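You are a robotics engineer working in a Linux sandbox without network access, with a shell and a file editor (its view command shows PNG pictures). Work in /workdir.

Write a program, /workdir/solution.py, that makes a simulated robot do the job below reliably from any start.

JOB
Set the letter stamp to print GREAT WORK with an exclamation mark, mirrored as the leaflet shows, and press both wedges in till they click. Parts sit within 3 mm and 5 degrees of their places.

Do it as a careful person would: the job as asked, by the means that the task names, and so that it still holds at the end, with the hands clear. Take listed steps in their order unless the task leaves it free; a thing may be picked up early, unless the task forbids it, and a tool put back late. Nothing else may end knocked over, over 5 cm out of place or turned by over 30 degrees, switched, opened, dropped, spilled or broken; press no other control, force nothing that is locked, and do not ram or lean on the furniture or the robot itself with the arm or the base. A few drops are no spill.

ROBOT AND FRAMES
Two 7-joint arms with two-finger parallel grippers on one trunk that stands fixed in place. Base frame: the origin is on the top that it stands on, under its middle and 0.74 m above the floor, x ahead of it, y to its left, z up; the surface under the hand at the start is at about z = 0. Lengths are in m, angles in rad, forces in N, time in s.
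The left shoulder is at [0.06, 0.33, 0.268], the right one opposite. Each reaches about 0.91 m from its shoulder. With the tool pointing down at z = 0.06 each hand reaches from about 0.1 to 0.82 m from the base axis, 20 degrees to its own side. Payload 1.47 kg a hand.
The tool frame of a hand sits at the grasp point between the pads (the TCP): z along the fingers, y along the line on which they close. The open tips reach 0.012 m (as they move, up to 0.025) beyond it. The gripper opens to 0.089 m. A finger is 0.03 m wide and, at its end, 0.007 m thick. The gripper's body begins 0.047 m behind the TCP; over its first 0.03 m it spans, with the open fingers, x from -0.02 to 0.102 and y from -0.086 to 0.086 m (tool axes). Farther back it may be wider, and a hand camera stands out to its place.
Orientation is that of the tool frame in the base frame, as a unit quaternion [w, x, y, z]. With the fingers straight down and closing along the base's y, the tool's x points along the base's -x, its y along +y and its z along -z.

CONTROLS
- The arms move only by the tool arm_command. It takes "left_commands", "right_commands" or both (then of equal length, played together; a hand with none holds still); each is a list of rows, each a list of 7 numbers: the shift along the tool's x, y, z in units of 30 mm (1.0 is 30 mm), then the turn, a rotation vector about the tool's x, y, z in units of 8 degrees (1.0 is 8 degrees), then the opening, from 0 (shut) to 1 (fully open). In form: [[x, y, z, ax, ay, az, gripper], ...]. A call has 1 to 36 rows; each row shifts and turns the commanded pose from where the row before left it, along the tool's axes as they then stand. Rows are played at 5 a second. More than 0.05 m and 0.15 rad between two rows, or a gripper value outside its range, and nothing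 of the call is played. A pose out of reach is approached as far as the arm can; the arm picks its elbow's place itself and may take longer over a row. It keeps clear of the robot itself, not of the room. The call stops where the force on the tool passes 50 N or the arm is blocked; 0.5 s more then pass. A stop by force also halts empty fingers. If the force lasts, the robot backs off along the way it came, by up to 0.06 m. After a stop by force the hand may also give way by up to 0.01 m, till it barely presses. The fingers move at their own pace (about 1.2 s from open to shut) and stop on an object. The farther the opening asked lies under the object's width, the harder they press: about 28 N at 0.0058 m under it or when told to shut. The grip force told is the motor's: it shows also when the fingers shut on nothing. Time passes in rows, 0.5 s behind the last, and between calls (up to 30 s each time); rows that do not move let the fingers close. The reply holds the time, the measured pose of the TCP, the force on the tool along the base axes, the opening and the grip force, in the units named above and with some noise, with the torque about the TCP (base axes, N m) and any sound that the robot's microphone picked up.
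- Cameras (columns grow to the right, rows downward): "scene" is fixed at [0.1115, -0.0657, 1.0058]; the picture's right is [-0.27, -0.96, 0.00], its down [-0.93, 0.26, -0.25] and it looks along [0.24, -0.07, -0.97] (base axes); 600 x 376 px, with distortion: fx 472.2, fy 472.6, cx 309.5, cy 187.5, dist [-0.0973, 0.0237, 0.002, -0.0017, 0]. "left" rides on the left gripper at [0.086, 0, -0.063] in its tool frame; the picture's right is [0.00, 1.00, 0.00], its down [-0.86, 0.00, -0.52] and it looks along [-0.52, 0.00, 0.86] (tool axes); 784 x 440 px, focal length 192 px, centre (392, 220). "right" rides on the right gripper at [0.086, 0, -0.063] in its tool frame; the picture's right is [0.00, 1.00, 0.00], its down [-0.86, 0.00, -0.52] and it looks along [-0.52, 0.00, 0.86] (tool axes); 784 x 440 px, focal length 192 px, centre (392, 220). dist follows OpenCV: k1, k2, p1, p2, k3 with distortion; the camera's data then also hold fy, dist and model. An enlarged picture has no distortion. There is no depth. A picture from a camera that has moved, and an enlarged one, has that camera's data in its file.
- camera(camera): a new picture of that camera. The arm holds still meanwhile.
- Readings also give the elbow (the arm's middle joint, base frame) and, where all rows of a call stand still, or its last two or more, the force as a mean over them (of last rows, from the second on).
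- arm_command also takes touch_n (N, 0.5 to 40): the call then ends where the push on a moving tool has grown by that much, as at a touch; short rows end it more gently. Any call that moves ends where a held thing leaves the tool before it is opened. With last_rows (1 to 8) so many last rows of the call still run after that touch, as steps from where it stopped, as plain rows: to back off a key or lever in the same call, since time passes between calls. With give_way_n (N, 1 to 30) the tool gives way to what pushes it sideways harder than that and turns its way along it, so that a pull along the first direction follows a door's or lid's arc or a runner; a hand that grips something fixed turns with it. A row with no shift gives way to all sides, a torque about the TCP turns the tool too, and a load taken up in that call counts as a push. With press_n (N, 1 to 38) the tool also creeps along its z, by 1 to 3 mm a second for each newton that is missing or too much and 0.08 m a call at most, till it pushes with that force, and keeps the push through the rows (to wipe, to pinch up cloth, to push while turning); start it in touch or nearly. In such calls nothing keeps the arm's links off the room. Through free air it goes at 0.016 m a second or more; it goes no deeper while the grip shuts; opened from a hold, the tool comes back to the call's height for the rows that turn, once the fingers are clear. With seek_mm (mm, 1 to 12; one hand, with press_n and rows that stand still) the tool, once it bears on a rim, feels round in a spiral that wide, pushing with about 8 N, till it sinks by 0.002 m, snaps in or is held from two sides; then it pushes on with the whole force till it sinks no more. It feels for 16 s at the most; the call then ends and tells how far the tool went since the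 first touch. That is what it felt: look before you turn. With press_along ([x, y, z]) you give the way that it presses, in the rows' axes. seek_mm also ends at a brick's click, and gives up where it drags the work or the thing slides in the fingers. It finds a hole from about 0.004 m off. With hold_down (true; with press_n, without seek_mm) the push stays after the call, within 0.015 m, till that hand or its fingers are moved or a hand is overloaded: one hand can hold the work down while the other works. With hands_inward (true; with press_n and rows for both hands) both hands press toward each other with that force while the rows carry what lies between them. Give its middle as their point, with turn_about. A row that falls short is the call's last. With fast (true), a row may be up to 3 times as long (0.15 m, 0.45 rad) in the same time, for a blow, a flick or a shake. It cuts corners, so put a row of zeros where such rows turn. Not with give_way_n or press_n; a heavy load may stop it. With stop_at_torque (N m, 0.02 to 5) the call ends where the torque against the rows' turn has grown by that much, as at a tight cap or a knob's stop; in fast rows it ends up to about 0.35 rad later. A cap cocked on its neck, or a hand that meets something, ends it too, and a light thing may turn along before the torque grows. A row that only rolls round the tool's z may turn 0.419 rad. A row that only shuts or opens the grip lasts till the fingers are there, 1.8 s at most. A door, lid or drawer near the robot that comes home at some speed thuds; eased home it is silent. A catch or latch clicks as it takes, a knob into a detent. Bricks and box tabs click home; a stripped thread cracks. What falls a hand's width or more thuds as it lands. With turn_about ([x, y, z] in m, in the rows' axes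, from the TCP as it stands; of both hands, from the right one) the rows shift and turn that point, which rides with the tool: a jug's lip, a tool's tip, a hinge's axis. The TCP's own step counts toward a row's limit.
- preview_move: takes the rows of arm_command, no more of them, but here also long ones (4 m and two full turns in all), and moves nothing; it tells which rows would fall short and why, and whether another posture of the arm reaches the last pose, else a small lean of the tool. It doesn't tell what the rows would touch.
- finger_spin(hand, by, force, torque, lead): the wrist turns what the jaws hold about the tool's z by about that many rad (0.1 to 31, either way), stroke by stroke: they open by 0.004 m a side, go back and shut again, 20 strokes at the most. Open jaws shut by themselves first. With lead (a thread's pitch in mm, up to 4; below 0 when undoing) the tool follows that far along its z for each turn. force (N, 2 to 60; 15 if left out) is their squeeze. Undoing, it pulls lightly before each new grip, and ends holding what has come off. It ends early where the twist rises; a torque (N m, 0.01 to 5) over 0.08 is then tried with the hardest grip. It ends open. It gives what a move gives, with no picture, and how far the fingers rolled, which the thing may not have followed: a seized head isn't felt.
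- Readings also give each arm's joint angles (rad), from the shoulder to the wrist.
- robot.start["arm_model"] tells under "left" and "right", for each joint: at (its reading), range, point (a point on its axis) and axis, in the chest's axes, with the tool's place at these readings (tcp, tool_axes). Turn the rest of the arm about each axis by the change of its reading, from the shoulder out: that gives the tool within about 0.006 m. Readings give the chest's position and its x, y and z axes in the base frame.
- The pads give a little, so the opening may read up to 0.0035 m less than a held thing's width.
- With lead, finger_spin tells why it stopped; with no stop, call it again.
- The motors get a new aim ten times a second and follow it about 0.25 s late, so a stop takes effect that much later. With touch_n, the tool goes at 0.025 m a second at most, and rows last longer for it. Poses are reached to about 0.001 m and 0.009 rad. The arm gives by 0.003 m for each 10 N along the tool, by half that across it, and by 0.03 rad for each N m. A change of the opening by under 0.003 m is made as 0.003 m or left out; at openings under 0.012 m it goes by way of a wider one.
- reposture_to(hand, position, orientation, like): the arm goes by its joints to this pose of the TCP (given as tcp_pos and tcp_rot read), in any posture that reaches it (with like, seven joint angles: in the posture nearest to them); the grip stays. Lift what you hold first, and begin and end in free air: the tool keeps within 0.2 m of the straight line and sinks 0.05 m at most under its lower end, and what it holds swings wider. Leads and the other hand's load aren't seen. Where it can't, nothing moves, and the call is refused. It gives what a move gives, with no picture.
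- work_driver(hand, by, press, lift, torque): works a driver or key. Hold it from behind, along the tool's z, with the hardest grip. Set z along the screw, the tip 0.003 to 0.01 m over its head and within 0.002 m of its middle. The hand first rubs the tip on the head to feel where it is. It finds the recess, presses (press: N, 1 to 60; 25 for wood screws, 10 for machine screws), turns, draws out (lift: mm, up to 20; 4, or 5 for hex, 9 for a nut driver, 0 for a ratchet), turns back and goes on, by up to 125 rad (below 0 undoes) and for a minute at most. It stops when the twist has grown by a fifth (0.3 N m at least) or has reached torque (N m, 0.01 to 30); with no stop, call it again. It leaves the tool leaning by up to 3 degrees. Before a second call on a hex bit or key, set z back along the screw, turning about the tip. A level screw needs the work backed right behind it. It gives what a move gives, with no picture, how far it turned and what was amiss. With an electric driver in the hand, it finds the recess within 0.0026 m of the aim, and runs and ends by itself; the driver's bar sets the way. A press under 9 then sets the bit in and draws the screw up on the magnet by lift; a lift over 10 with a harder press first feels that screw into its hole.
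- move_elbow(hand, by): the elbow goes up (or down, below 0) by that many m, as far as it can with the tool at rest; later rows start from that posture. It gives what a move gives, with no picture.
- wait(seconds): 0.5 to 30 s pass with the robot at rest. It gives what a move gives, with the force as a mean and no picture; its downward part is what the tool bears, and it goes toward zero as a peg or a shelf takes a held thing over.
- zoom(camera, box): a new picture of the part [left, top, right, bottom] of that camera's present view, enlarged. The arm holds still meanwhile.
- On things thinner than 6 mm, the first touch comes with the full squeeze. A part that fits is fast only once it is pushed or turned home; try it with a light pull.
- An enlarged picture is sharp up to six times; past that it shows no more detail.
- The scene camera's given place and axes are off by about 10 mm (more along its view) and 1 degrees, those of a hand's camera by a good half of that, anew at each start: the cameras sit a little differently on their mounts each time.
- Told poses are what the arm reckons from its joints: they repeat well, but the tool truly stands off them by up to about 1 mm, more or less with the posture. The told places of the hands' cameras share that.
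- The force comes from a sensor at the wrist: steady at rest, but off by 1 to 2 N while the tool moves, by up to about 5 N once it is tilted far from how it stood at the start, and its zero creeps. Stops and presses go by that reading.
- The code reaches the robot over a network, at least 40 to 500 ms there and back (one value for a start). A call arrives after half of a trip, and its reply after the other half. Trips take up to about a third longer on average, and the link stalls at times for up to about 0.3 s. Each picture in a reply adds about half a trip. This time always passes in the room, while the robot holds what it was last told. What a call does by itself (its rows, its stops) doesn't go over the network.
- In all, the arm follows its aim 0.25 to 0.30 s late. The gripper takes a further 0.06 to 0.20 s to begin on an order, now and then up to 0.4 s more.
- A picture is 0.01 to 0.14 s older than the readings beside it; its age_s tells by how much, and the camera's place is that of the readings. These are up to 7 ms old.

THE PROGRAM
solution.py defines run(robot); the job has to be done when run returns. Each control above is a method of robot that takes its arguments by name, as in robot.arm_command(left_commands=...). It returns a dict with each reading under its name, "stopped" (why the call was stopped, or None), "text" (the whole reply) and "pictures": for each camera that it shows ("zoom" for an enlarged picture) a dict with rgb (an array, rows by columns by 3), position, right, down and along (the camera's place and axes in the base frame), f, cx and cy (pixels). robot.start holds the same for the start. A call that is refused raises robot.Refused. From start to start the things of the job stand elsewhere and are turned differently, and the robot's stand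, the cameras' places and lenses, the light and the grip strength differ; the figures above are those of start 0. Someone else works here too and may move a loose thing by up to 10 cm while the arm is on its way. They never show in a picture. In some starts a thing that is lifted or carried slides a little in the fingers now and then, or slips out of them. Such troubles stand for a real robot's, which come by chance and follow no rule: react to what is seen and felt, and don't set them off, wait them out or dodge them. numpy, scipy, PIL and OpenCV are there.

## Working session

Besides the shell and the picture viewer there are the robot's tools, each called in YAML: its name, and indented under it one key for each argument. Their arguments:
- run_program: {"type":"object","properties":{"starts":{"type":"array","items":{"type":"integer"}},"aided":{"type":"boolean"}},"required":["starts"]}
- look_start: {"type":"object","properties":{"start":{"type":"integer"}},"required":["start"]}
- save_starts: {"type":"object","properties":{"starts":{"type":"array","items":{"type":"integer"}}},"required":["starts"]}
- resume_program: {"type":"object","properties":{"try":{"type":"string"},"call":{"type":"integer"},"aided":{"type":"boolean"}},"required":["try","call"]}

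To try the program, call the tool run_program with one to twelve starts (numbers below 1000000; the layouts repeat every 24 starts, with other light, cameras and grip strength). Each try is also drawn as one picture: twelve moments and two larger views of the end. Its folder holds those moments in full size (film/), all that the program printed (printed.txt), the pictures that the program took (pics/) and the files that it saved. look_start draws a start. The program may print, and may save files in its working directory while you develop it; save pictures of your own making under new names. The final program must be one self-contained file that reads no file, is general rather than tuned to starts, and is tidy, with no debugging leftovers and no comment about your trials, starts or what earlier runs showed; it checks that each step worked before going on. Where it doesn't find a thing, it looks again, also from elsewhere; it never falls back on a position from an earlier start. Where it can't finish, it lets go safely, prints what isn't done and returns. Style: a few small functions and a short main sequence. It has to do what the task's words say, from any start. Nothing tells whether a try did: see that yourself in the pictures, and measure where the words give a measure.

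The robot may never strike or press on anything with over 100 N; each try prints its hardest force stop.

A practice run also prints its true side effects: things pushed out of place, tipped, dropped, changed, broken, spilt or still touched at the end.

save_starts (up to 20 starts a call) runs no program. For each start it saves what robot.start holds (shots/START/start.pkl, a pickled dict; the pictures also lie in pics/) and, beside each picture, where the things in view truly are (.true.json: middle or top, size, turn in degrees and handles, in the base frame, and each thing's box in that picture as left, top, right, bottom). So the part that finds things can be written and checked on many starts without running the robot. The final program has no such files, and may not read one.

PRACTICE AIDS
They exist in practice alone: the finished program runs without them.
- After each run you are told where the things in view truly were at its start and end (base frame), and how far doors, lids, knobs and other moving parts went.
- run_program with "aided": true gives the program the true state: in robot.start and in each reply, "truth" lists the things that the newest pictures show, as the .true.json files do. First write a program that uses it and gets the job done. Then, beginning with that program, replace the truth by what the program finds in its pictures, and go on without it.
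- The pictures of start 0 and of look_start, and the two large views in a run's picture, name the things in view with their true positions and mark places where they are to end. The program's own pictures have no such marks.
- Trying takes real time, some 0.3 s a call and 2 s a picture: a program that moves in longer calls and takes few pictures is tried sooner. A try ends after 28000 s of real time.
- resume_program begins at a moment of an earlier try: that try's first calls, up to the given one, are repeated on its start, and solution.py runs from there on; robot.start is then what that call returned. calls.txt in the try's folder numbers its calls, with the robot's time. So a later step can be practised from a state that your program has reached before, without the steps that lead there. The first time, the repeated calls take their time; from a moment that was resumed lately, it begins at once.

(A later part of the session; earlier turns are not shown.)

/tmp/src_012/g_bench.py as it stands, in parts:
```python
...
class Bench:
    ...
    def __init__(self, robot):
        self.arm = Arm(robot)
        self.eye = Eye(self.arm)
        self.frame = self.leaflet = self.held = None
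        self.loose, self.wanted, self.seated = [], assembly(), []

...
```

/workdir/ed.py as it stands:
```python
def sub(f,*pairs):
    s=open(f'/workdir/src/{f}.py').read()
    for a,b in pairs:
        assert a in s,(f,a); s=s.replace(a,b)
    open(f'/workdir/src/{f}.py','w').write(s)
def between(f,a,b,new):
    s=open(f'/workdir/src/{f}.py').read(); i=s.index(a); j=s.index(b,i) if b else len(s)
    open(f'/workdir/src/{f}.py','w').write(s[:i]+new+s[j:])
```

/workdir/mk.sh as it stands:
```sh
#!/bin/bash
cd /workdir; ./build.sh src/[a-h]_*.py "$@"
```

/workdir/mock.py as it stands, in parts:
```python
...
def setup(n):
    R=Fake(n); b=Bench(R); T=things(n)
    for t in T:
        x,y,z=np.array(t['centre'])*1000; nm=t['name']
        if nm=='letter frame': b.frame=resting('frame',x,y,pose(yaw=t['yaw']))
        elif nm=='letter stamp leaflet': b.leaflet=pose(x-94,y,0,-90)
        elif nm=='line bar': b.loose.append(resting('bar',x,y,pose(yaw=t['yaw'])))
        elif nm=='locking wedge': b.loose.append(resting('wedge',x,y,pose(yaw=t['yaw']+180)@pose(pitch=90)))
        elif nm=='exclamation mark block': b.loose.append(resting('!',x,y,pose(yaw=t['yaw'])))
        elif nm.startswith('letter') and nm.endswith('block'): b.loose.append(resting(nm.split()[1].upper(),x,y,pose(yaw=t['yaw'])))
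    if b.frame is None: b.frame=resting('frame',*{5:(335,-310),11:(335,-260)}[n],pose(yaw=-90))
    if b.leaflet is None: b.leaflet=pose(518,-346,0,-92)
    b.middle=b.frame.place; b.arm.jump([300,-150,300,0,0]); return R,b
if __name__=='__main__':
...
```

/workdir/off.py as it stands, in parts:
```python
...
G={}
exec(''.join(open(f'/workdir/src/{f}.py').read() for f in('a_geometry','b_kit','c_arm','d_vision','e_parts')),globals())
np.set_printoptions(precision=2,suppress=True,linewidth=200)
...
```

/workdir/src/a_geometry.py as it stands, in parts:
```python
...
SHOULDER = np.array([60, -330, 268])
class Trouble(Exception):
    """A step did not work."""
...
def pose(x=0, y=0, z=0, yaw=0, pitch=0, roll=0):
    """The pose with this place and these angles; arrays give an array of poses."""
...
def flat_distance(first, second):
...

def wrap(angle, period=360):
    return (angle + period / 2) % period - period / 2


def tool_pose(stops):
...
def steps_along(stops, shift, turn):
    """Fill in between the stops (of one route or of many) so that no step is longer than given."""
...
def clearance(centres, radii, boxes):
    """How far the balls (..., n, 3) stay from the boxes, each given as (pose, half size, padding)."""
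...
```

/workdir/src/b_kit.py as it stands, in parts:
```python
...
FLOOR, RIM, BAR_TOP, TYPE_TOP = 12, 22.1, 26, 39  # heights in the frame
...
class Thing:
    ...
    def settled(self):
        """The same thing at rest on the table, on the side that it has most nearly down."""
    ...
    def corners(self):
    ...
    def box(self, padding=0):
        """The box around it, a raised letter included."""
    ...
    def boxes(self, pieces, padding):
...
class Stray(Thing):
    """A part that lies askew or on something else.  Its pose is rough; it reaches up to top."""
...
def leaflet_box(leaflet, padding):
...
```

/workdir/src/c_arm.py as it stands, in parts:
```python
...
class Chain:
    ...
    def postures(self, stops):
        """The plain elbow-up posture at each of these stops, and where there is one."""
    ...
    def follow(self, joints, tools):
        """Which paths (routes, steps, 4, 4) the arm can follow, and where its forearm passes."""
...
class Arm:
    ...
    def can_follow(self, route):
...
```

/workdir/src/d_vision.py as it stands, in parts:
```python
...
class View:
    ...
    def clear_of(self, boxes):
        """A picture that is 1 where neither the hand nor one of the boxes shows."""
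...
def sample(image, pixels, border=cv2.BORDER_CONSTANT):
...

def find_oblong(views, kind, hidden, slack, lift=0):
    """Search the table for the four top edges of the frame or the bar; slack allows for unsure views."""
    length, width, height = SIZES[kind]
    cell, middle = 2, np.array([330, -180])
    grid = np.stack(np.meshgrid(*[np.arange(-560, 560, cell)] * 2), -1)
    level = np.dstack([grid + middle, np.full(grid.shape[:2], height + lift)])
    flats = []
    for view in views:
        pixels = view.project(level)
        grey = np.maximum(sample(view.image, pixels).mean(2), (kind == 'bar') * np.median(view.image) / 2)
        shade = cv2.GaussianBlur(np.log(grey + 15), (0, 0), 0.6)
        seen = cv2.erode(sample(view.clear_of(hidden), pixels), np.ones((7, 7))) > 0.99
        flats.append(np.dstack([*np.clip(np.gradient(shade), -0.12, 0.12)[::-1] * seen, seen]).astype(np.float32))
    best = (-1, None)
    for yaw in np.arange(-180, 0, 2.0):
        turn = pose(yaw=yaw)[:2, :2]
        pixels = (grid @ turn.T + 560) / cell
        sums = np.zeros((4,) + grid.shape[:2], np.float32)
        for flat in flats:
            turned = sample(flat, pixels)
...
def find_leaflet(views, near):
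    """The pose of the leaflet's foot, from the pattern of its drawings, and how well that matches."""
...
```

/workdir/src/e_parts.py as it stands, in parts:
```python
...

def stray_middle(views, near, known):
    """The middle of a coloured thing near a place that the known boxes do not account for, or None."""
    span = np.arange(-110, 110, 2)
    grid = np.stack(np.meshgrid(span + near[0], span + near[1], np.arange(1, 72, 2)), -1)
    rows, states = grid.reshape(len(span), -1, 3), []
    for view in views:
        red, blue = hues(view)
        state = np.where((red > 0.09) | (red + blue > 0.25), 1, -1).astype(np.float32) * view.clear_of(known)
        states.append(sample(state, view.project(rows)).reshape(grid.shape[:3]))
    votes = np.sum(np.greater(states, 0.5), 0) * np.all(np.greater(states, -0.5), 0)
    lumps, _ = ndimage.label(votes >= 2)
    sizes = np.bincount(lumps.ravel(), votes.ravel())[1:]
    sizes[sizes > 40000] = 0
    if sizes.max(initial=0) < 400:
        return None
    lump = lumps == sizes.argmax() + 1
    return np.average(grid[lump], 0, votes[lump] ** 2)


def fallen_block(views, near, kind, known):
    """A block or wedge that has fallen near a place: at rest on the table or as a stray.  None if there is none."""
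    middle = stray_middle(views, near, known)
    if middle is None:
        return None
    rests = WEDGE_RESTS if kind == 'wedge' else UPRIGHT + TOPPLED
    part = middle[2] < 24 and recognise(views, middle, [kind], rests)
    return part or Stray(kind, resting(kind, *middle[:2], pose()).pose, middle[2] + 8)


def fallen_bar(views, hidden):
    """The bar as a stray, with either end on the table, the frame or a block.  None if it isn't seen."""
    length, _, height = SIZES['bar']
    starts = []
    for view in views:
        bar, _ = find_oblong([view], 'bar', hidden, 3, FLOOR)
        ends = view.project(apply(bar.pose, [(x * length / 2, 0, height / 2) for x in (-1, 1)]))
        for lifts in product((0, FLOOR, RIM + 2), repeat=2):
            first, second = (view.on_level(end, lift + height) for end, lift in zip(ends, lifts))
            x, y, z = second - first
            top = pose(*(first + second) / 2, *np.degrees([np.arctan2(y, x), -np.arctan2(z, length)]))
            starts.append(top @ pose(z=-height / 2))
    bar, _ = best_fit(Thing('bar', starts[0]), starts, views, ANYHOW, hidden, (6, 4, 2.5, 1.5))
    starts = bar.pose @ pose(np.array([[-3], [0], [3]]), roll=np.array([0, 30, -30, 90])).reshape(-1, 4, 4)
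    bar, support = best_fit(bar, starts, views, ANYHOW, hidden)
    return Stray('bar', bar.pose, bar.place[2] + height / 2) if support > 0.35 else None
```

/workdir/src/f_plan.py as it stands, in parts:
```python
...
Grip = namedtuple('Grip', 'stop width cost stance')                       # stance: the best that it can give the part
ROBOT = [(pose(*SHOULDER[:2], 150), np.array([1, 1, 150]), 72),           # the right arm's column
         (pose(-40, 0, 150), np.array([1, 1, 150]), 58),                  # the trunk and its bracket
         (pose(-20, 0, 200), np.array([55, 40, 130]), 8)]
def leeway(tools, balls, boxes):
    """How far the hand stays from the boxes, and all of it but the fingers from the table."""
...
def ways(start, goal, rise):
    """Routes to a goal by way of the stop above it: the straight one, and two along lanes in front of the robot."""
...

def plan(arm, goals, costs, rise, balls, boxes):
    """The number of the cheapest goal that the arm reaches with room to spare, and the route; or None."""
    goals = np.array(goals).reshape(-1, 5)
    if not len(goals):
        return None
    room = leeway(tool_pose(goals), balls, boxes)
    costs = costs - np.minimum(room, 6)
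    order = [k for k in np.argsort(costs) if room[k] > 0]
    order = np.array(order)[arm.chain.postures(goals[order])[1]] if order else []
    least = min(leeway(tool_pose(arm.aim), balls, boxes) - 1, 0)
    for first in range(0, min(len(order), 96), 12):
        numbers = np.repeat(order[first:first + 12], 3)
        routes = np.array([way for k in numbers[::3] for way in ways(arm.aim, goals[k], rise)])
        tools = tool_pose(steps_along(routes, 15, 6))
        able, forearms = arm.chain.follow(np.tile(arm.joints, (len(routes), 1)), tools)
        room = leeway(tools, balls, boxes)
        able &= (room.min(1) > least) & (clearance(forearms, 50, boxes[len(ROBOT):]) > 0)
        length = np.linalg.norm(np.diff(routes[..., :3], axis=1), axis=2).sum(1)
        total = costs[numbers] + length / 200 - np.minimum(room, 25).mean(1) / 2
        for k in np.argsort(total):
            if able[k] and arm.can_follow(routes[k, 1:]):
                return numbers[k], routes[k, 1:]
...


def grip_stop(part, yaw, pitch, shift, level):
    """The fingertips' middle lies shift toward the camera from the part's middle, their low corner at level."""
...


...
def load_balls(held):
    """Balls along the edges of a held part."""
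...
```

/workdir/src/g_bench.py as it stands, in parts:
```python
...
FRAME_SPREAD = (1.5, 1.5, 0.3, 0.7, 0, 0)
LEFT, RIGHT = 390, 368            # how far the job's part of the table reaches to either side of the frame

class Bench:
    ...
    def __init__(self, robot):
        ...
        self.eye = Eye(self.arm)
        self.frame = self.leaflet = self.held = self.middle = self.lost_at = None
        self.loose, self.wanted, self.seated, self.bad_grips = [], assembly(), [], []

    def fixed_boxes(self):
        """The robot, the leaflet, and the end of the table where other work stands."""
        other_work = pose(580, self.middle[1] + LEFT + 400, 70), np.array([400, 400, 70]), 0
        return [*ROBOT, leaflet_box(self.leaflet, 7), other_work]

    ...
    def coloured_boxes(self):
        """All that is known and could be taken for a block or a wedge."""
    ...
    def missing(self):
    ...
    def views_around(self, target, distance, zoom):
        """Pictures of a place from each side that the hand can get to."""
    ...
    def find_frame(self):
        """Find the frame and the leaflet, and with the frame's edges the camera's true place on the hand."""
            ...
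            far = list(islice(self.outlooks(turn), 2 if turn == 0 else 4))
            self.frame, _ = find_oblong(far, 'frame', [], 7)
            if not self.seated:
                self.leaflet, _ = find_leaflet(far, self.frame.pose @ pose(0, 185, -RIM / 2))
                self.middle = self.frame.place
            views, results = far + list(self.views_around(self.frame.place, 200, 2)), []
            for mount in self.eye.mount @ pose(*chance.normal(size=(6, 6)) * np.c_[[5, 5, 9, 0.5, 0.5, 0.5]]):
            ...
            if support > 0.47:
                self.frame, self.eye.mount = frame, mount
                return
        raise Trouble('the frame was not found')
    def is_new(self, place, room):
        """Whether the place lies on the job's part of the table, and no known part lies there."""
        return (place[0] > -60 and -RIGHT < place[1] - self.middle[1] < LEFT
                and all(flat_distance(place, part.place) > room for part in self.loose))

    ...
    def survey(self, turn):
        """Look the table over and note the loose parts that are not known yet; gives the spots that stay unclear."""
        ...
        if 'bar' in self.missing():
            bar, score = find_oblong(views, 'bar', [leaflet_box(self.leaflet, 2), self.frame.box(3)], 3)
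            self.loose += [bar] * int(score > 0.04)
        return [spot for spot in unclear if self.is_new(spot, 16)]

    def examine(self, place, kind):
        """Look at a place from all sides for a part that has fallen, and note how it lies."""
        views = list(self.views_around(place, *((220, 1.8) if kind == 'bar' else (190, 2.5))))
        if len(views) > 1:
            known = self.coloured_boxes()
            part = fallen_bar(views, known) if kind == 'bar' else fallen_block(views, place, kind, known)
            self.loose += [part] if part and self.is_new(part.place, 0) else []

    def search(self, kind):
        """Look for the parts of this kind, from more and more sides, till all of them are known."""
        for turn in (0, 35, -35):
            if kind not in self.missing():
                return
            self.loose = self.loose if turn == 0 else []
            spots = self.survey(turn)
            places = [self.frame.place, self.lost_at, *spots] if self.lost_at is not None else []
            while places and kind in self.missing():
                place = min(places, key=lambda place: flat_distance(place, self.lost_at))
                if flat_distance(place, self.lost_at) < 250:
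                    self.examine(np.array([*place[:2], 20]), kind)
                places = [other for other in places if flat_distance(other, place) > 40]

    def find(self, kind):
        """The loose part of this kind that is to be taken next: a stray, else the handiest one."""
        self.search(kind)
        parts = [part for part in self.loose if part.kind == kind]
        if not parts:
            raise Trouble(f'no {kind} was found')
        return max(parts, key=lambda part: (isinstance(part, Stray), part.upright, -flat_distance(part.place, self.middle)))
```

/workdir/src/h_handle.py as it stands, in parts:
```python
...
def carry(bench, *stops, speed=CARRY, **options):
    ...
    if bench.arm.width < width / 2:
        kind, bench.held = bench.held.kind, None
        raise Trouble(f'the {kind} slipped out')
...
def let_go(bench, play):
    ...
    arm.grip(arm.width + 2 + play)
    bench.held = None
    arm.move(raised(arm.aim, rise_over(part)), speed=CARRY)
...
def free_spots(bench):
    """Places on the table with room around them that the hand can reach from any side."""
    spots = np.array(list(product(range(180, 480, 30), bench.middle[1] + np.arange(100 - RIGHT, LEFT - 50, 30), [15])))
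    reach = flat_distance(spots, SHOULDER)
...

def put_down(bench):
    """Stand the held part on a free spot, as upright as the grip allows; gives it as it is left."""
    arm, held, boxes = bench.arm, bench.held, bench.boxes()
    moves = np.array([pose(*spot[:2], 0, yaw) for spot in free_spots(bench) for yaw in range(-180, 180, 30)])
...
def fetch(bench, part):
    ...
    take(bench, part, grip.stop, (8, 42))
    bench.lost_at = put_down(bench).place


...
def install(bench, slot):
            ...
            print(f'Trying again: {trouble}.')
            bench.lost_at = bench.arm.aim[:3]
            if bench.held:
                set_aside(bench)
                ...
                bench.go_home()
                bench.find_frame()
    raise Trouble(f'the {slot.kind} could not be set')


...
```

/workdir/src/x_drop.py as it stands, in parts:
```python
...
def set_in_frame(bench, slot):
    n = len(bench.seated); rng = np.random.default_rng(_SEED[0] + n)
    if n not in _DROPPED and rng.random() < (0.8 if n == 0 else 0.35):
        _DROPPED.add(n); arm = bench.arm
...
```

```bash
cd /workdir && python3 - <<'E'
from ed import *
sub('a_geometry',('''def wrap(angle''','''def inside(points, area):
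    """Which points lie over the area, given by its lowest and highest x, y."""
    return ((points[..., :2] > area[0]) & (points[..., :2] < area[1])).all(-1)


def wrap(angle'''))
sub('d_vision',('def find_oblong(views, kind, hidden, slack, lift=0):','def find_oblong(views, kind, area, hidden, slack, lift=0):'),
('''    """Search the table for the four''','''    """Search an area for the four'''),
('''sample(view.clear_of(hidden), pixels), np.ones((7, 7))) > 0.99''','''sample(view.clear_of(hidden), pixels) * inside(level, area), np.ones((7, 7))) > 0.99'''))
sub('e_parts',('def stray_middle(views, near, known):','def stray_middle(views, near, area, known):'),
("np.all(np.greater(states, -0.5), 0)","np.all(np.greater(states, -0.5), 0) * inside(grid, area)"),
("def fallen_block(views, near, kind, known):","def fallen_block(views, near, kind, area, known):"),
("stray_middle(views, near, known)\n    if","stray_middle(views, near, area, known)\n    if"),
("def fallen_bar(views, hidden):","def fallen_bar(views, area, hidden):"),
("find_oblong([view], 'bar', hidden, 3, FLOOR)","find_oblong([view], 'bar', area, hidden, 3, FLOOR)"),
('''    """The bar as a stray, with either end on the table, the frame or a block.  None if it isn't seen."""''',
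 '''    """The bar, with either end on the table, the frame or a block.  None if it isn't seen."""'''),
('''    return Stray('bar', bar.pose, bar.place[2] + height / 2) if support > 0.35 else None''',
'''    if support < 0.35:
        return None
    return bar.settled() if bar.corners()[:, 2].max() < 20 else Stray('bar', bar.pose, bar.place[2] + height / 2)'''))
sub('f_plan',('''ROBOT = [(pose(*SHOULDER[:2], 150), np.array([1, 1, 150]), 72),           # the right arm's column
''','''ROBOT = [*((pose(*SHOULDER[:2] * (1, side), 150), np.array([1, 1, 150]), 72) for side in (-1, 1)),  # the columns
'''),
("""    least = min(leeway""","""    previews = iter(range(12))
    least = min(leeway"""),
("if able[k] and arm.can_follow(routes[k, 1:]):","if able[k] and next(previews, None) is not None and arm.can_follow(routes[k, 1:]):"))
sub('g_bench',("LEFT, RIGHT = 390, 368            # how far the job's part of the table reaches to either side of the frame",
"""TABLE = np.array([(-45, -800), (900, 400)])
RIGHT, LEFT, BACK = 358, 390, 380                 # how far the job's part of the table reaches from the frame"""),
("self.frame = self.leaflet = self.held = self.middle = self.lost_at = None","self.frame = self.leaflet = self.held = None\n        self.area, self.has_dropped = TABLE, False"),
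('''        """The robot, the leaflet, and the end of the table where other work stands."""
        other_work = pose(580, self.middle[1] + LEFT + 400, 70), np.array([400, 400, 70]), 0
        return [*ROBOT, leaflet_box(self.leaflet, 7), other_work]''',
'''        """The robot, the leaflet, the wall, and the end of the table where other work stands."""
        back, left = self.area[1]
        wall, other_work = (pose(back + 50), (50, 2000, 2000), 0), (pose(580, left + 400), (400, 400, 140), 0)
        return [*ROBOT, leaflet_box(self.leaflet, 7), wall, other_work]'''),
("""            self.frame, _ = find_oblong(far, 'frame', [], 7)
            if not self.seated:
                self.leaflet, _ = find_leaflet(far, self.frame.pose @ pose(0, 185, -RIM / 2))
                self.middle = self.frame.place
""","""            self.frame, _ = find_oblong(far, 'frame', self.area, [], 7)
            if self.area is TABLE:
                self.leaflet, _ = find_leaflet(far, self.frame.pose @ pose(0, 185, -RIM / 2))
"""),
("""                self.frame, self.eye.mount = frame, mount
                return""","""                self.frame, self.eye.mount = frame, mount
                return"""),
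('''        return (place[0] > -60 and -RIGHT < place[1] - self.middle[1] < LEFT
                and all(flat_distance(place, part.place) > room for part in self.loose))''',
'''        return inside(place, self.area) and all(flat_distance(place, part.place) > room for part in self.loose)'''),
('''            bar, score = find_oblong(views, 'bar', [leaflet_box(self.leaflet, 2), self.frame.box(3)], 3)
            self.loose += [bar] * int(score > 0.04)''',
'''            bar, score = find_oblong(views, 'bar', self.area, [*ROBOT, leaflet_box(self.leaflet, 2), self.frame.box(3)], 3)
            self.loose += [bar] * int(score > 0.045 and clearance(load_balls(bar)[:, :3], 0, [self.frame.box()]) > 0)'''))
between('g_bench','    def examine(self, place, kind):','',
'''    def examine(self, place, kind):
        """Look at a place from all sides for a part that has fallen, and note how it lies."""
        place, known = np.array([*place[:2], 20]), (self.area, self.coloured_boxes())
        views = list(self.views_around(place, *((220, 1.8) if kind == 'bar' else (190, 2.5))))
        if len(views) > 1:
            part = fallen_bar(views, *known) if kind == 'bar' else fallen_block(views, place, kind, *known)
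            self.loose += [part] if part else []

    def search(self, kind):
        """Look for the parts of this kind till all are known: where one has just dropped, then everywhere."""
        near, has_dropped, self.has_dropped = self.arm.aim, self.has_dropped, False
        if has_dropped:
            self.examine(near, kind)
        for turn in (0, 35, -35):
            if kind not in self.missing():
                return
            self.loose = self.loose if turn == 0 else []
            places = sorted([self.frame.place, *self.survey(turn)], key=lambda place: flat_distance(place, near))
            while places and kind in self.missing():
                self.examine(places[0], kind)
                places = [place for place in places[:8] if flat_distance(place, places[0]) > 40]

    def find(self, kind):
        """The loose part of this kind that is to be taken next: a stray, else the handiest one."""
        self.search(kind)
        parts = [part for part in self.loose if part.kind == kind]
        if not parts:
            raise Trouble(f'no {kind} was found')
        parts.sort(key=lambda part: flat_distance(part.place, self.frame.place))
        return max(parts, key=lambda part: (isinstance(part, Stray), part.upright))
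''')
sub('h_handle',("kind, bench.held = bench.held.kind, None","kind, bench.held, bench.has_dropped = bench.held.kind, None, True"),
("bench.middle[1] + np.arange(100 - RIGHT, LEFT - 50, 30)","np.arange(*bench.area[:, 1] + (90, -50), 30)"),
("    bench.lost_at = put_down(bench).place\n","    put_down(bench)\n    bench.has_dropped = True\n"),
("            bench.lost_at = bench.arm.aim[:3]\n",""),
("        bench.find_frame()\n        while","        bench.find_frame()\n        bench.area = np.array([(TABLE[0, 0], bench.frame.place[1] - RIGHT), bench.frame.place[:2] + (BACK, LEFT)])\n        while"))
sub('x_drop',("bench.held = None","bench.held = None; bench.has_dropped = True"))
s=open('mock.py').read().replace("b.middle=b.frame.place;","b.area=np.array([(TABLE[0, 0], b.frame.place[1] - RIGHT), b.frame.place[:2] + (BACK, LEFT)]);"); open('mock.py','w').write(s)
E
grep -n "middle\b" src/g_bench.py src/h_handle.py | grep -v '"""'; python3 mock.py 0 5;  ./lg.sh 013 0 535 622 | grep -v -E "zoom|plan|told" | cut -c1-170
```

```text
0 missing [] bar-0 G-0 R+0 E+0 A-0 T-0 W+12 >[ 423. -224.]+12 W+0 O-0 R+22 >[ 425. -220.]+22 R+0 K-0 !-0 wedge+22 >[ 408. -309.]-68 wedge-0 wedge+22 >[336. 162.]-68 wedge-0 bad 0 t 485 cpu 7
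5 missing ['E'] bar-0 G-0 R-0 >[450. -98.]+0 R-0 A-0 T+22 >[338. -93.]+22 T+0 W-0 O-0 R-0 K-12 >[ 393. -454.]-12 K+0 !+0 wedge+22 >[ 450. -314.]-68 wedge-0 wedge+12 >[ 361. -127.]+12 wedge+22 >[ 369. -146.]-68 wedge-0 bad 0 t 498 cpu 9
[535 t333] leaflet [521.89 -146.11 0. -87.5 0. 0. ] 0.55
[535 t333] oblong bar [450. -92. 6.9 -90. 0. 0. ] 0.078
[536 t338] repo 0 {'hand': 'right'} [319.6 -150.1 280. -61.08 -0. ] w30.4 F [-0.1 -0.1 0.2] M [0.01 -0.04 0.01] 
[536 t338] >> pick bar
[538 t340] arm_ 6 [450.3 -92.2 78.1 -89.92 0. ] w30.4 F [0. 0.3 0.3] M [-0.04 -0.04 0.01] 
[539 t340] best_fit bar 25 [448.99 -88.8 6.9 -90.8 0. 0. ] moved [2.8 14.99 0. -0.8 0. 0. ] q0.57 TRUE line bar [450. -88. 8.] yaw 89.0 tilt 90
[539 t340] best_fit bar 7 [448.95 -88.87 6.9 -90.85 0. 0. ] moved [3.07 -0.04 0. -0.05 0. 0. ] q0.57 TRUE line bar [450. -88. 8.] yaw 89.0 tilt 90
[539 t340] >> take bar
[540 t342] arm_ 1 [449. -88.8 60.2 -90.89 -0. ] w30.4 F [0. -0.1 0. ] M [0.01 -0.03 0.01] 
[541 t344] arm_ 7 {'touch_n': 8} [449.2 -88.9 27.4 -90.97 -0. ] w30.4 F [0.1 0.1 0. ] M [-0.03 -0.01 0.01] 
[542 t346] arm_ 2 [449. -89. 27.2 -90.89 -0. ] w14.0 F [0. -0.1 0.1] M [-0.07 0. -0.01] 
[543 t347] arm_ 3 [448.9 -89. 77.5 -90.89 -0. ] w14.0 F [-0.1 0.1 -0.9] M [-0.02 -0.03 0.01] 
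[543 t347] TROUBLE in pick the bar lies on another side than expected
[543 t347] >> put_down
[545 t349] arm_ 3 [450.4 -88.5 88.3 -90. -0. ] w14.0 F [-0.1 0. -0.6] M [0. -0.04 0. ] 
[546 t351] arm_ 5 [449.6 -88.7 41.9 -90. -0. ] w14.0 F [0. 0.1 -0.8] M [-0.03 -0.03 0.01] 
[547 t354] arm_ 7 {'touch_n': 4} [450.5 -88.1 27.1 -90. -0. ] w14.0 F [-0.3 -0.3 1.1] M [-0.06 -0.03 -0.03] STOP 7 touch
[548 t355] arm_ 2 [449.1 -88.7 27.1 -90. -0. ] w14.0 F [-0.2 0. 0. ] M [-0.05 -0.05 0.01] 
[549 t356] arm_ 2 [449.1 -88.7 27.1 -90. -0. ] w30.4 F [-0.2 -0.1 0.1] M [0. -0.05 0.01] 
[550 t358] arm_ 3 [449.5 -88.3 77.3 -90. -0. ] w30.4 F [-0.1 0. 0. ] M [0. -0.04 0. ] 
[552 t360] arm_ 7 [318.9 -150.4 279.9 -87.08 0.32] w30.4 F [-0.3 -0.6 -0.2] M [0.07 -0.07 0.01] 
[553 t361] repo 0 {'hand': 'right'} [320.2 -149.7 280.2 -87.08 -0.16] w30.4 F [0.1 -0.1 -0.1] M [0.01 -0.02 0. ] 
[553 t361] >> pick bar
[553 t361] >> fetch bar
[553 t361] >> pick bar
[555 t367] arm_ 24 [449.4 -72.5 80.9 90. 22.17] w27.2 F [0.2 0.1 0.1] M [-0.01 -0.01 0. ] 
[556 t367] best_fit bar 25 [449.55 -87.56 7.75 -90.28 0. 90. ] moved [4.99 0. -16.51 -0. -0.28 -0. ] q0.52 TRUE line bar [450. -88. 8.] yaw 90.0 tilt 90
[556 t367] best_fit bar 7 [449.45 -87.56 7.75 -90.37 0. 90. ] moved [3. 0. 0.1 -0. -0.09 -0. ] q0.49 TRUE line bar [450. -88. 8.] yaw 90.0 tilt 90
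[556 t367] >> take bar
[557 t368] arm_ 1 [449.8 -72.2 62.8 89.83 22.17] w27.2 F [0. -0.1 -0.1] M [0. -0.03 0.01] 
[558 t371] arm_ 7 {'touch_n': 8} [449.5 -72.1 31. 89.83 22.17] w27.2 F [0. 0.1 -0.1] M [-0.01 -0.02 0.01] 
[559 t372] arm_ 2 [449.4 -72.1 30.9 89.83 22.17] w14.0 F [0.1 0.1 0.1] M [0.05 -0.03 0. ] 
[560 t374] arm_ 3 [449.1 -72.1 80.7 89.9 22.27] w0.0 F [-0.2 -0.1 -0.2] M [0. -0.05 0.01] STOP 3 the held thing left the tool; the commanded pose is now the measured one
[561 t375] arm_ 2 [449.5 -72.1 80.6 89.83 22.17] w0.0 F [0.1 0. 0. ] M [-0.01 -0.01 0. ] 
[561 t375] TROUBLE in take the bar slipped out
[561 t375] TROUBLE in pick the bar slipped out
[561 t375] TROUBLE in fetch the bar slipped out
[563 t377] arm_ 7 [319.6 -150.7 279.4 90.89 0. ] w0.0 F [0. -0.2 -0.3] M [0.03 -0.03 0.01] 
[564 t378] repo 0 {'hand': 'right'} [320. -150.3 280.2 90.89 0.08] w0.0 F [0. 0.1 0. ] M [-0.04 -0.04 0.01] 
[565 t381] repo 0 {'hand': 'right'} [305.6 -179.6 304. -0.16 -28.13] w0.0 F [0.3 -0.3 0. ] M [0.03 0.01 0.04] 
[567 t386] repo 0 {'hand': 'right'} [243. -188.3 304.4 170.08 -21.99] w0.0 F [-0.2 0. -0.2] M [0.01 -0.05 0.01] 
[569 t389] repo 0 {'hand': 'right'} [320. -48.4 303.8 90. -24.81] w0.0 F [0. -0.2 0. ] M [0.01 -0.04 0.01] 
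[571 t393] repo 0 {'hand': 'right'} [329.6 -301.6 304.7 -89.84 -25.08] w0.0 F [0. -0.1 -0.2] M [0. -0.02 0.02] 
[572 t393] leaflet [521.89 -146.11 0. -87.5 0. 0. ] 0.55
[572 t393] oblong bar [448. -92. 6.9 -90. 0. 0. ] 0.084
[573 t399] repo 0 {'hand': 'right'} [319.8 -150.2 280. -61.49 0.1 ] w0.0 F [-0.2 -0.1 -0.1] M [0.02 -0.07 0.03] 
[573 t399] >> pick bar
[575 t401] arm_ 6 [447.3 -91.7 77.2 -89.84 -0.08] w30.0 F [0.1 0. 0. ] M [0.01 -0.02 0.02] 
[576 t401] best_fit bar 25 [464.45 -87.23 6.9 -90.05 0. 0. ] moved [1.23 32.45 0. -0.05 0. 0. ] q0.57 TRUE line bar [449. -89. 8.] yaw 90.0 tilt 90
[576 t401] best_fit bar 7 [464.45 -87.29 6.9 -90.05 0. 0. ] moved [3.06 0. 0. 0. 0. 0. ] q0.60 TRUE line bar [449. -89. 8.] yaw 90.0 tilt 90
[576 t401] TROUBLE in pick the bar lies otherwise than expected
[578 t404] arm_ 7 [319.7 -149.5 280.4 -86.92 -0.16] w30.0 F [-0.1 0. 0.1] M [0. -0.05 0.02] 
[579 t405] repo 0 {'hand': 'right'} [319.8 -149.4 280.2 -87. -0.16] w30.0 F [-0.1 0.2 0.1] M [-0.03 -0.05 0.02] 
[579 t405] >> pick bar
[581 t407] arm_ 6 [464.3 -87.1 77.1 -90. -0.16] w30.0 F [-0.1 -0.2 -0.3] M [0.02 -0.07 0.02] 
[582 t407] best_fit bar 25 [448.19 -85.79 6.9 -90.11 0. 0. ] moved [4.52 -0.26 0. -0.05 0. 0. ] q0.35 TRUE line bar [449. -89. 8.] yaw 90.0 tilt 90
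[582 t407] best_fit bar 25 [449.41 -90.44 7.75 -89.93 0. 90. ] moved [9.16 0. -0.96 0. 0.13 0. ] q0.46 TRUE line bar [449. -89. 8.] yaw 90.0 tilt 90
[582 t407] best_fit bar 7 [449.43 -90.61 7.75 -89.94 0. 90. ] moved [3.17 0. -0.02 -0. -0.02 0. ] q0.42 TRUE line bar [449. -89. 8.] yaw 90.0 tilt 90
[582 t407] TROUBLE in pick the bar lies otherwise than expected
[584 t411] arm_ 7 [319.6 -150.7 280. -86.19 0.16] w30.0 F [0. -0.2 -0.1] M [0.02 -0.04 0.02] 
[585 t412] repo 0 {'hand': 'right'} [319.7 -150.4 280. -86.19 0.08] w30.0 F [0. -0.2 -0.1] M [0.01 -0.03 0.01] 
[585 t412] >> pick bar
[585 t412] >> fetch bar
[585 t412] >> pick bar
[587 t418] arm_ 24 [449.3 -75. 80.1 90.09 22.35] w26.8 F [-0.1 0. 0.3] M [0.02 -0.04 0.02] 
[588 t418] best_fit bar 25 [449.05 -88. 7.75 -90.08 -0. 90. ] moved [3.39 0. -15.63 -0. -0.14 -0. ] q0.49 TRUE line bar [449. -89. 8.] yaw 90.0 tilt 90
[588 t418] best_fit bar 7 [449.05 -87.89 7.75 -90.07 0. 90. ] moved [2.89 -0. 0. 0. 0.01 0. ] q0.49 TRUE line bar [449. -89. 8.] yaw 90.0 tilt 90
[588 t418] >> take bar
[589 t419] arm_ 1 [448.3 -72.4 62.1 90. 22.02] w26.8 F [-0.1 -0.2 0. ] M [0.02 -0.04 0.02] 
[590 t421] arm_ 7 {'touch_n': 8} [449.2 -72.7 31. 90.02 21.94] w26.8 F [-0.1 0. 0.1] M [0. -0.05 0.02] 
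[591 t423] arm_ 2 [449.2 -72.6 31.1 90. 21.86] w14.0 F [0.1 0.3 0.2] M [0.02 -0.04 0.01] 
[592 t424] arm_ 3 [448.3 -72.9 81. 90.1 21.92] w14.0 F [0.2 0. -1. ] M [0. -0.01 0. ] 
[592 t424] >> put_down
[594 t429] arm_ 12 [449.8 -111.6 145. 90.24 -68.03] w14.0 F [-0.2 -0.5 -2. ] M [0.15 -0.04 0.01] 
[595 t430] arm_ 5 [450.1 -111.2 98.9 89.76 -68.03] w14.0 F [-0.3 -0.7 -1.7] M [0.13 -0.06 -0.03] 
[596 t433] arm_ 25 {'touch_n': 4} [450.2 -111.2 84.9 89.64 -67.96] w14.0 F [-0.4 -0.9 -0.7] M [0.16 -0.04 -0.02] STOP 8 touch
[597 t434] arm_ 2 [450.2 -111.2 84.9 89.64 -67.96] w14.0 F [-0.2 -0.8 -0.8] M [0.18 -0.06 -0.04] 
[598 t435] arm_ 2 [450.2 -111.2 84.8 89.76 -68.03] w30.4 F [-0.3 -0.7 -1. ] M [0.16 -0.05 -0.02] 
[599 t437] arm_ 5 [449.9 -111.3 185.3 89.58 -67.99] w30.4 F [-0.3 -0.5 -0.6] M [0.11 -0.06 -0.02] 
[601 t440] arm_ 10 [320.5 -151. 279.9 95.43 -0.32] w30.4 F [0. 0. 0.3] M [-0.01 -0.04 0.02] 
[602 t441] repo 0 {'hand': 'right'} [320. -150. 280. 94.94 0.08] w30.4 F [-0.2 0. 0. ] M [-0.01 -0.06 0.02] 
[602 t441] >> pick bar
[602 t441] >> fetch bar
[602 t441] >> pick bar
[604 t445] arm_ 12 [433.1 -87.5 185.9 179.78 21.9 ] w30.4 F [0.1 -0.1 0.1] M [0.01 -0.01 0.02] 
[605 t445] best_fit bar 25 [447.92 -87.5 69.3 -179.32 90. 0. ] moved [0. -2.32 -14.67 0. 0. -0.81] q0.46 TRUE line bar [451. -88. 70.] yaw 90.0 tilt 90
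[605 t445] best_fit bar 7 [446.73 -87.43 70.3 -178.78 90. 0. ] moved [2. -0.09 1.19 0. 0. -0.54] q0.51 TRUE line bar [451. -88. 70.] yaw 90.0 tilt 90
[605 t445] >> take bar
[606 t447] arm_ 1 [429.6 -87.7 170.9 181.05 22.15] w30.4 F [0. -0.4 -0.1] M [0.05 -0.03 0.04] 
[607 t451] arm_ 17 {'touch_n': 8} [430.5 -88.2 86.6 181.26 22.01] w30.4 F [-0.1 -0.3 0.1] M [0.04 -0.04 0.03] 
[608 t452] arm_ 2 [430.2 -88.3 86.3 181.26 22.01] w16.0 F [-0.1 -0.5 0. ] M [0.02 -0.04 0.02] 
[609 t454] arm_ 3 [429.4 -88.2 136.9 181.38 21.9 ] w16.0 F [0. -0.3 -0.9] M [0.04 -0.01 0.03] 
[609 t454] >> put_down
[611 t459] arm_ 18 [450.4 -14.6 83.6 89.76 -68.1 ] w16.0 F [0. -0.5 -1.6] M [0.1 -0.04 0.02] 
[612 t461] arm_ 5 [450.7 -14.1 37.6 89.94 -68.14] w16.0 F [-0.1 -0.4 -1.4] M [0.08 -0.05 0. ] 
[613 t463] arm_ 6 {'touch_n': 4} [451.2 -13.9 26.3 89.94 -68.14] w16.0 F [-0.4 -0.7 -0.4] M [0.2 -0.06 -0.01] STOP 6 touch
[614 t464] arm_ 2 [451.1 -13.9 26.3 89.94 -68.14] w16.0 F [-0.2 -0.5 -0.5] M [0.18 -0.05 0.01] 
[615 t466] arm_ 2 [451.2 -13.9 26.3 89.94 -68.14] w32.0 F [-0.1 -0.7 -0.7] M [0.12 -0.05 0. ] 
[616 t467] arm_ 3 [450.9 -14.2 76.7 89.76 -68.1 ] w32.0 F [-0.1 -0.6 -0.4] M [0.09 -0.04 -0.01] 
[618 t470] arm_ 10 [319.9 -150.5 281.2 85.79 -0.17] w32.0 F [0. -0.3 0. ] M [0. -0.03 0.02] 
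[619 t471] repo 0 {'hand': 'right'} [320.1 -150. 279.4 85.79 0.16] w32.0 F [-0.1 -0.1 0. ] M [0. -0.06 0.01] 
[619 t471] >> pick bar
[621 t474] arm_ 9 [451.3 2.9 77.6 90.32 -0. ] w29.2 F [-0.1 0.1 -0.2] M [-0.02 -0.06 0.02] 
[622 t474] best_fit bar 25 [451.01 2.8 6.9 90.01 0. 0. ] moved [6.66 16.02 0. -0.15 0. 0. ] q0.49 TRUE line bar [452. 3. 7.] yaw -90.0 tilt 180
[622 t474] best_fit bar 7 [450.81 5.26 6.9 89.99 0. 0. ] moved [5.46 0.2 0. -0.02 0. 0. ] q0.51 TRUE line bar [452. 3. 7.] yaw -90.0 tilt 180
[622 t474] >> take bar
```

```bash
cd /workdir && python3 - <<'E'
from ed import *
between('f_plan','def plan(arm','def grip_stop',
'''def routes_to(arm, goals, costs, rise, balls, boxes):
    """The goals that the arm reaches with room to spare, the cheapest first: each one's number and route."""
    room = leeway(tool_pose(goals), balls, boxes)
    costs = costs - np.minimum(room, 6)
    order = [k for k in np.argsort(costs) if room[k] > 0]
    order = np.array(order)[arm.chain.postures(goals[order])[1]] if order else []
    least = min(leeway(tool_pose(arm.aim), balls, boxes) - 1, 0)
    for first in range(0, min(len(order), 96), 12):
        numbers = np.repeat(order[first:first + 12], 3)
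        routes = np.array([way for k in numbers[::3] for way in ways(arm.aim, goals[k], rise)])
        tools = tool_pose(steps_along(routes, 15, 6))
        able, forearms = arm.chain.follow(np.tile(arm.joints, (len(routes), 1)), tools)
        room = leeway(tools, balls, boxes)
        able &= (room.min(1) > least) & (clearance(forearms, 50, boxes[len(ROBOT):]) > 0)
        length = np.linalg.norm(np.diff(routes[..., :3], axis=1), axis=2).sum(1)
        total = costs[numbers] + length / 200 - np.minimum(room, 25).mean(1) / 2
        yield from ((numbers[k], routes[k, 1:]) for k in np.argsort(total) if able[k])


def plan(arm, goals, *options):
    """The first of those that the robot's own preview agrees with, or None."""
    choices = islice(routes_to(arm, np.array(goals), *options), 15) if len(goals) else []
    return next((choice for choice in choices if arm.can_follow(choice[1])), None)


''')
sub('x_drop',("(0.8 if n == 0 else 0.35)","(0.9 if n == 0 else 0.25)"))
E
python3 mock.py 4; ./mk.sh src/x_debug.py src/x_drop.py
```

```text
4 missing [] bar-22 >[ 428. -215.]-22 bar+0 G+12 >[ 447. -322.]+12 G+0 R-0 E+12 >[ 423. -254.]+12 E+0 A+0 T-0 W-0 O-0 R-0 K+12 >[ 424. -291.]+12 K-0 !-0 wedge+22 >[294. 102.]-68 wedge-0 wedge+22 >[ 432. -339.]-68 wedge-0 bad 1 t 546 cpu 9
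1481 solution.py
```

run_program:
  starts: [1,2,3,4]
  aided: true

```text
start 1: the program ran to its end; ended at 1110 s after 792 calls; force stops 0; side effects: none; picture: runs/014_start1/film.png
truly, at the start (base frame, m): line bar middle [0.434, -0.102, 0.007], turned 94.0 degrees; letter g block middle [0.37, -0.199, 0.014], turned 157.0 degrees; letter r block middle [0.193, -0.102, 0.014], turned -59.0 degrees; letter e block middle [0.399, -0.324, 0.014], turned 130.0 degrees; letter a block middle [0.298, -0.006, 0.014], turned -172.0 degrees; letter t block middle [0.184, -0.156, 0.014], turned -159.0 degrees; letter w block middle [0.129, 0.042, 0.014], turned -173.0 degrees; letter o block middle [0.276, 0.051, 0.014], turned 45.0 degrees; letter r block middle [0.463, -0.41, 0.014], turned -162.0 degrees; letter k block middle [0.305, -0.335, 0.014], turned -48.0 degrees; exclamation mark block middle [0.375, -0.017, 0.014], turned -57.0 degrees; locking wedge middle [0.049, 0.064, 0.007], turned -90.0 degrees; locking wedge middle [0.114, -0.163, 0.007], turned -111.0 degrees; letter stamp leaflet middle [0.561, -0.155, 0.133], turned -90.0 degrees; letter frame middle [0.285, -0.16, 0.012], turned -90.0 degrees; wooden grip middle [0.395, 0.255, 0.048], turned -90.0 degrees
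truly, at the end (base frame, m): line bar middle [0.285, -0.159, 0.019], turned 90.0 degrees; letter g block middle [0.306, -0.209, 0.026], turned -89.0 degrees; letter r block middle [0.306, -0.186, 0.026], turned -90.0 degrees; letter e block middle [0.306, -0.166, 0.026], turned -90.0 degrees; letter a block middle [0.306, -0.145, 0.026], turned -90.0 degrees; letter t block middle [0.306, -0.122, 0.026], turned -90.0 degrees; letter w block middle [0.264, -0.209, 0.026], turned -90.0 degrees; letter o block middle [0.264, -0.182, 0.026], turned 90.0 degrees; letter r block middle [0.264, -0.16, 0.026], turned -90.0 degrees; letter k block middle [0.265, -0.138, 0.026], turned -90.0 degrees; exclamation mark block middle [0.264, -0.119, 0.026], turned -90.0 degrees; locking wedge middle [0.264, -0.105, 0.024], turned 90.0 degrees; locking wedge middle [0.306, -0.105, 0.024], turned 90.0 degrees; letter frame middle [0.285, -0.16, 0.012], turned -90.0 degrees; letter stamp leaflet middle [0.561, -0.155, 0.133], turned -90.0 degrees; red picture wheel middle [0.29, 0.655, 0.006], turned -90.0 degrees
Trying again: test drop of bar.
Trying again: test drop of G.
Trying again: test drop of E.
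Trying again: test drop of O.
Trying again: test drop of K.
Trying again: test drop of wedge.
calls 792 t 1110.1 real 2548

start 2: the program ran to its end; ended at 1703 s after 1208 calls; force stops 0; side effects: none; picture: runs/014_start2/film.png
truly, at the start (base frame, m): line bar middle [0.416, 0.081, 0.007], turned 57.0 degrees; letter g block middle [0.272, -0.377, 0.014], turned -154.0 degrees; letter r block middle [0.241, -0.198, 0.014], turned 31.0 degrees; letter e block middle [0.337, -0.324, 0.014], turned -48.0 degrees; letter a block middle [0.235, -0.309, 0.014], turned 140.0 degrees; letter t block middle [0.285, 0.067, 0.014], turned -72.0 degrees; letter w block middle [0.21, 0.09, 0.014], turned -66.0 degrees; letter o block middle [0.2, 0.15, 0.014], turned -49.0 degrees; letter r block middle [0.12, -0.22, 0.014], turned 141.0 degrees; letter k block middle [0.234, -0.057, 0.014], turned -113.0 degrees; exclamation mark block middle [0.284, -0.259, 0.014], turned -88.0 degrees; locking wedge middle [0.244, -0.147, 0.007], turned -66.0 degrees; locking wedge middle [0.15, -0.123, 0.007], turned 10.0 degrees; letter frame middle [0.335, -0.11, 0.012], turned -90.0 degrees; letter stamp leaflet middle [0.609, -0.11, 0.133], turned -90.0 degrees; wooden grip middle [0.445, 0.305, 0.048], turned -90.0 degrees
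truly, at the end (base frame, m): line bar middle [0.335, -0.11, 0.019], turned 90.0 degrees; letter g block middle [0.356, -0.16, 0.026], turned -90.0 degrees; letter r block middle [0.356, -0.137, 0.026], turned -90.0 degrees; letter e block middle [0.356, -0.117, 0.026], turned -90.0 degrees; letter a block middle [0.356, -0.094, 0.026], turned -90.0 degrees; letter t block middle [0.355, -0.071, 0.026], turned -90.0 degrees; letter w block middle [0.314, -0.158, 0.026], turned -90.0 degrees; letter o block middle [0.314, -0.132, 0.026], turned -90.0 degrees; letter r block middle [0.314, -0.11, 0.026], turned -90.0 degrees; letter k block middle [0.263, -0.165, 0.011], turned -57.0 degrees; exclamation mark block middle [0.284, -0.259, 0.014], turned -88.0 degrees; locking wedge middle [0.237, -0.144, 0.007], turned -59.0 degrees; locking wedge middle [0.15, -0.123, 0.007], turned 10.0 degrees; letter frame middle [0.335, -0.11, 0.012], turned -90.0 degrees; letter stamp leaflet middle [0.609, -0.11, 0.133], turned -90.0 degrees; roller frame middle [0.34, 0.53, 0.068], turned -90.0 degrees
Trying again: test drop of bar.
Trying again: test drop of G.
Trying again: test drop of K.
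Trying again: the K is out of reach.
Trying again: the K is out of reach.
Trying again: the K is out of reach.
Trying again: the K is out of reach.
Trying again: the K is out of reach.
Trying again: the K is out of reach.
Trying again: the K is out of reach.
Trying again: the K is out of reach.
Trying again: the K is out of reach.
Trying again: the K is out of reach.
Trying again: the K is out of reach.
Trying again: the K is out of reach.
Trying again: the K is out of reach.
Trying again: the K is out of reach.
Trying again: the K is out of reach.
Trying again: the K is out of reach.
Trying again: the K is out of reach.
Trying again: the K is out of reach.
Trying again: the K is out of reach.
Trying again: the K is out of reach.
Trying again: the K is out of reach.
Trying again: the K is out of reach.
Trying again: the K is out of reach.
Trying again: the K is out of reach.
Stopped: the K could not be set. Not set: K, !, wedge, wedge.
calls 1208 t 1703.2 real 3921

start 3: the program ran to its end; ended at 1101 s after 706 calls; force stops 0; side effects: none; picture: runs/014_start3/film.png
truly, at the start (base frame, m): line bar middle [0.361, 0.147, 0.007], turned 173.0 degrees; letter g block middle [0.41, 0.074, 0.014], turned 63.0 degrees; letter r block middle [0.097, 0.081, 0.014], turned -28.0 degrees; letter e block middle [0.167, -0.2, 0.014], turned -122.0 degrees; letter a block middle [0.387, -0.033, 0.014], turned -67.0 degrees; letter t block middle [0.254, 0.221, 0.014], turned 22.0 degrees; letter w block middle [0.309, -0.259, 0.014], turned 121.0 degrees; letter o block middle [0.366, -0.182, 0.014], turned -56.0 degrees; letter r block middle [0.171, -0.093, 0.014], turned 73.0 degrees; letter k block middle [0.24, -0.28, 0.014], turned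 -35.0 degrees; exclamation mark block middle [0.199, -0.142, 0.014], turned 36.0 degrees; locking wedge middle [0.168, 0.03, 0.007], turned -150.0 degrees; locking wedge middle [0.273, -0.395, 0.007], turned 39.0 degrees; letter stamp leaflet middle [0.57, -0.052, 0.133], turned -91.0 degrees; letter frame middle [0.285, -0.06, 0.012], turned -90.0 degrees
truly, at the end (base frame, m): line bar middle [0.285, -0.06, 0.019], turned -90.0 degrees; letter g block middle [0.306, -0.11, 0.026], turned -90.0 degrees; letter r block middle [0.264, -0.06, 0.026], turned -90.0 degrees; letter e block middle [0.306, -0.066, 0.026], turned -90.0 degrees; letter a block middle [0.306, -0.045, 0.026], turned -90.0 degrees; letter t block middle [0.306, -0.022, 0.026], turned -90.0 degrees; letter w block middle [0.264, -0.109, 0.026], turned -90.0 degrees; letter o block middle [0.265, -0.083, 0.026], turned -90.0 degrees; letter r block middle [0.306, -0.087, 0.026], turned -90.0 degrees; letter k block middle [0.264, -0.038, 0.026], turned -90.0 degrees; exclamation mark block middle [0.265, -0.02, 0.026], turned -90.0 degrees; locking wedge middle [0.306, -0.004, 0.024], turned 90.0 degrees; locking wedge middle [0.265, -0.004, 0.024], turned 90.0 degrees; letter frame middle [0.285, -0.06, 0.012], turned -90.0 degrees; letter stamp leaflet middle [0.57, -0.052, 0.133], turned -91.0 degrees; roller frame middle [0.29, 0.58, 0.068], turned -90.0 degrees
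Trying again: the bar lies otherwise than expected.
Trying again: test drop of bar.
Trying again: test drop of W.
Trying again: the fingers did not get hold of the W.
Trying again: test drop of R.
Trying again: the fingers did not get hold of the R.
Trying again: test drop of K.
calls 706 t 1101.0 real 2459

start 4: the program ran to its end; ended at 689 s after 488 calls; force stops 0; side effects: none; picture: runs/014_start4/film.png
truly, at the start (base frame, m): line bar middle [0.214, -0.291, 0.007], turned 56.0 degrees; letter g block middle [0.547, -0.405, 0.014], turned -107.0 degrees; letter r block middle [0.405, 0.153, 0.014], turned -102.0 degrees; letter e block middle [0.266, -0.383, 0.014], turned 68.0 degrees; letter a block middle [0.358, 0.042, 0.014], turned 140.0 degrees; letter t block middle [0.355, 0.101, 0.014], turned -109.0 degrees; letter w block middle [0.259, -0.078, 0.014], turned 63.0 degrees; letter o block middle [0.233, -0.002, 0.014], turned 77.0 degrees; letter r block middle [0.2, -0.064, 0.014], turned 96.0 degrees; letter k block middle [0.244, -0.437, 0.014], turned -16.0 degrees; exclamation mark block middle [0.233, 0.092, 0.014], turned 91.0 degrees; locking wedge middle [0.275, 0.118, 0.007], turned 16.0 degrees; locking wedge middle [0.378, -0.382, 0.007], turned -40.0 degrees; letter frame middle [0.335, -0.11, 0.012], turned -90.0 degrees; letter stamp leaflet middle [0.603, -0.154, 0.133], turned -91.0 degrees
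truly, at the end (base frame, m): line bar middle [0.335, -0.11, 0.019], turned -90.0 degrees; letter g block middle [0.356, -0.161, 0.026], turned -90.0 degrees; letter r block middle [0.314, -0.11, 0.026], turned -90.0 degrees; letter e block middle [0.356, -0.117, 0.026], turned -90.0 degrees; letter a block middle [0.356, -0.095, 0.026], turned -90.0 degrees; letter t block middle [0.356, -0.073, 0.026], turned -90.0 degrees; letter w block middle [0.315, -0.158, 0.026], turned -90.0 degrees; letter o block middle [0.315, -0.132, 0.026], turned -90.0 degrees; letter r block middle [0.356, -0.138, 0.026], turned -90.0 degrees; letter k block middle [0.315, -0.088, 0.026], turned -90.0 degrees; exclamation mark block middle [0.314, -0.07, 0.026], turned -90.0 degrees; locking wedge middle [0.356, -0.055, 0.024], turned 90.0 degrees; locking wedge middle [0.314, -0.055, 0.024], turned 92.0 degrees; letter frame middle [0.335, -0.11, 0.012], turned -90.0 degrees; letter stamp leaflet middle [0.603, -0.154, 0.133], turned -91.0 degrees; roller frame middle [0.34, 0.53, 0.068], turned -90.0 degrees
Trying again: test drop of bar.
Trying again: the W lies otherwise than expected.
calls 488 t 689.0 real 1574
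```

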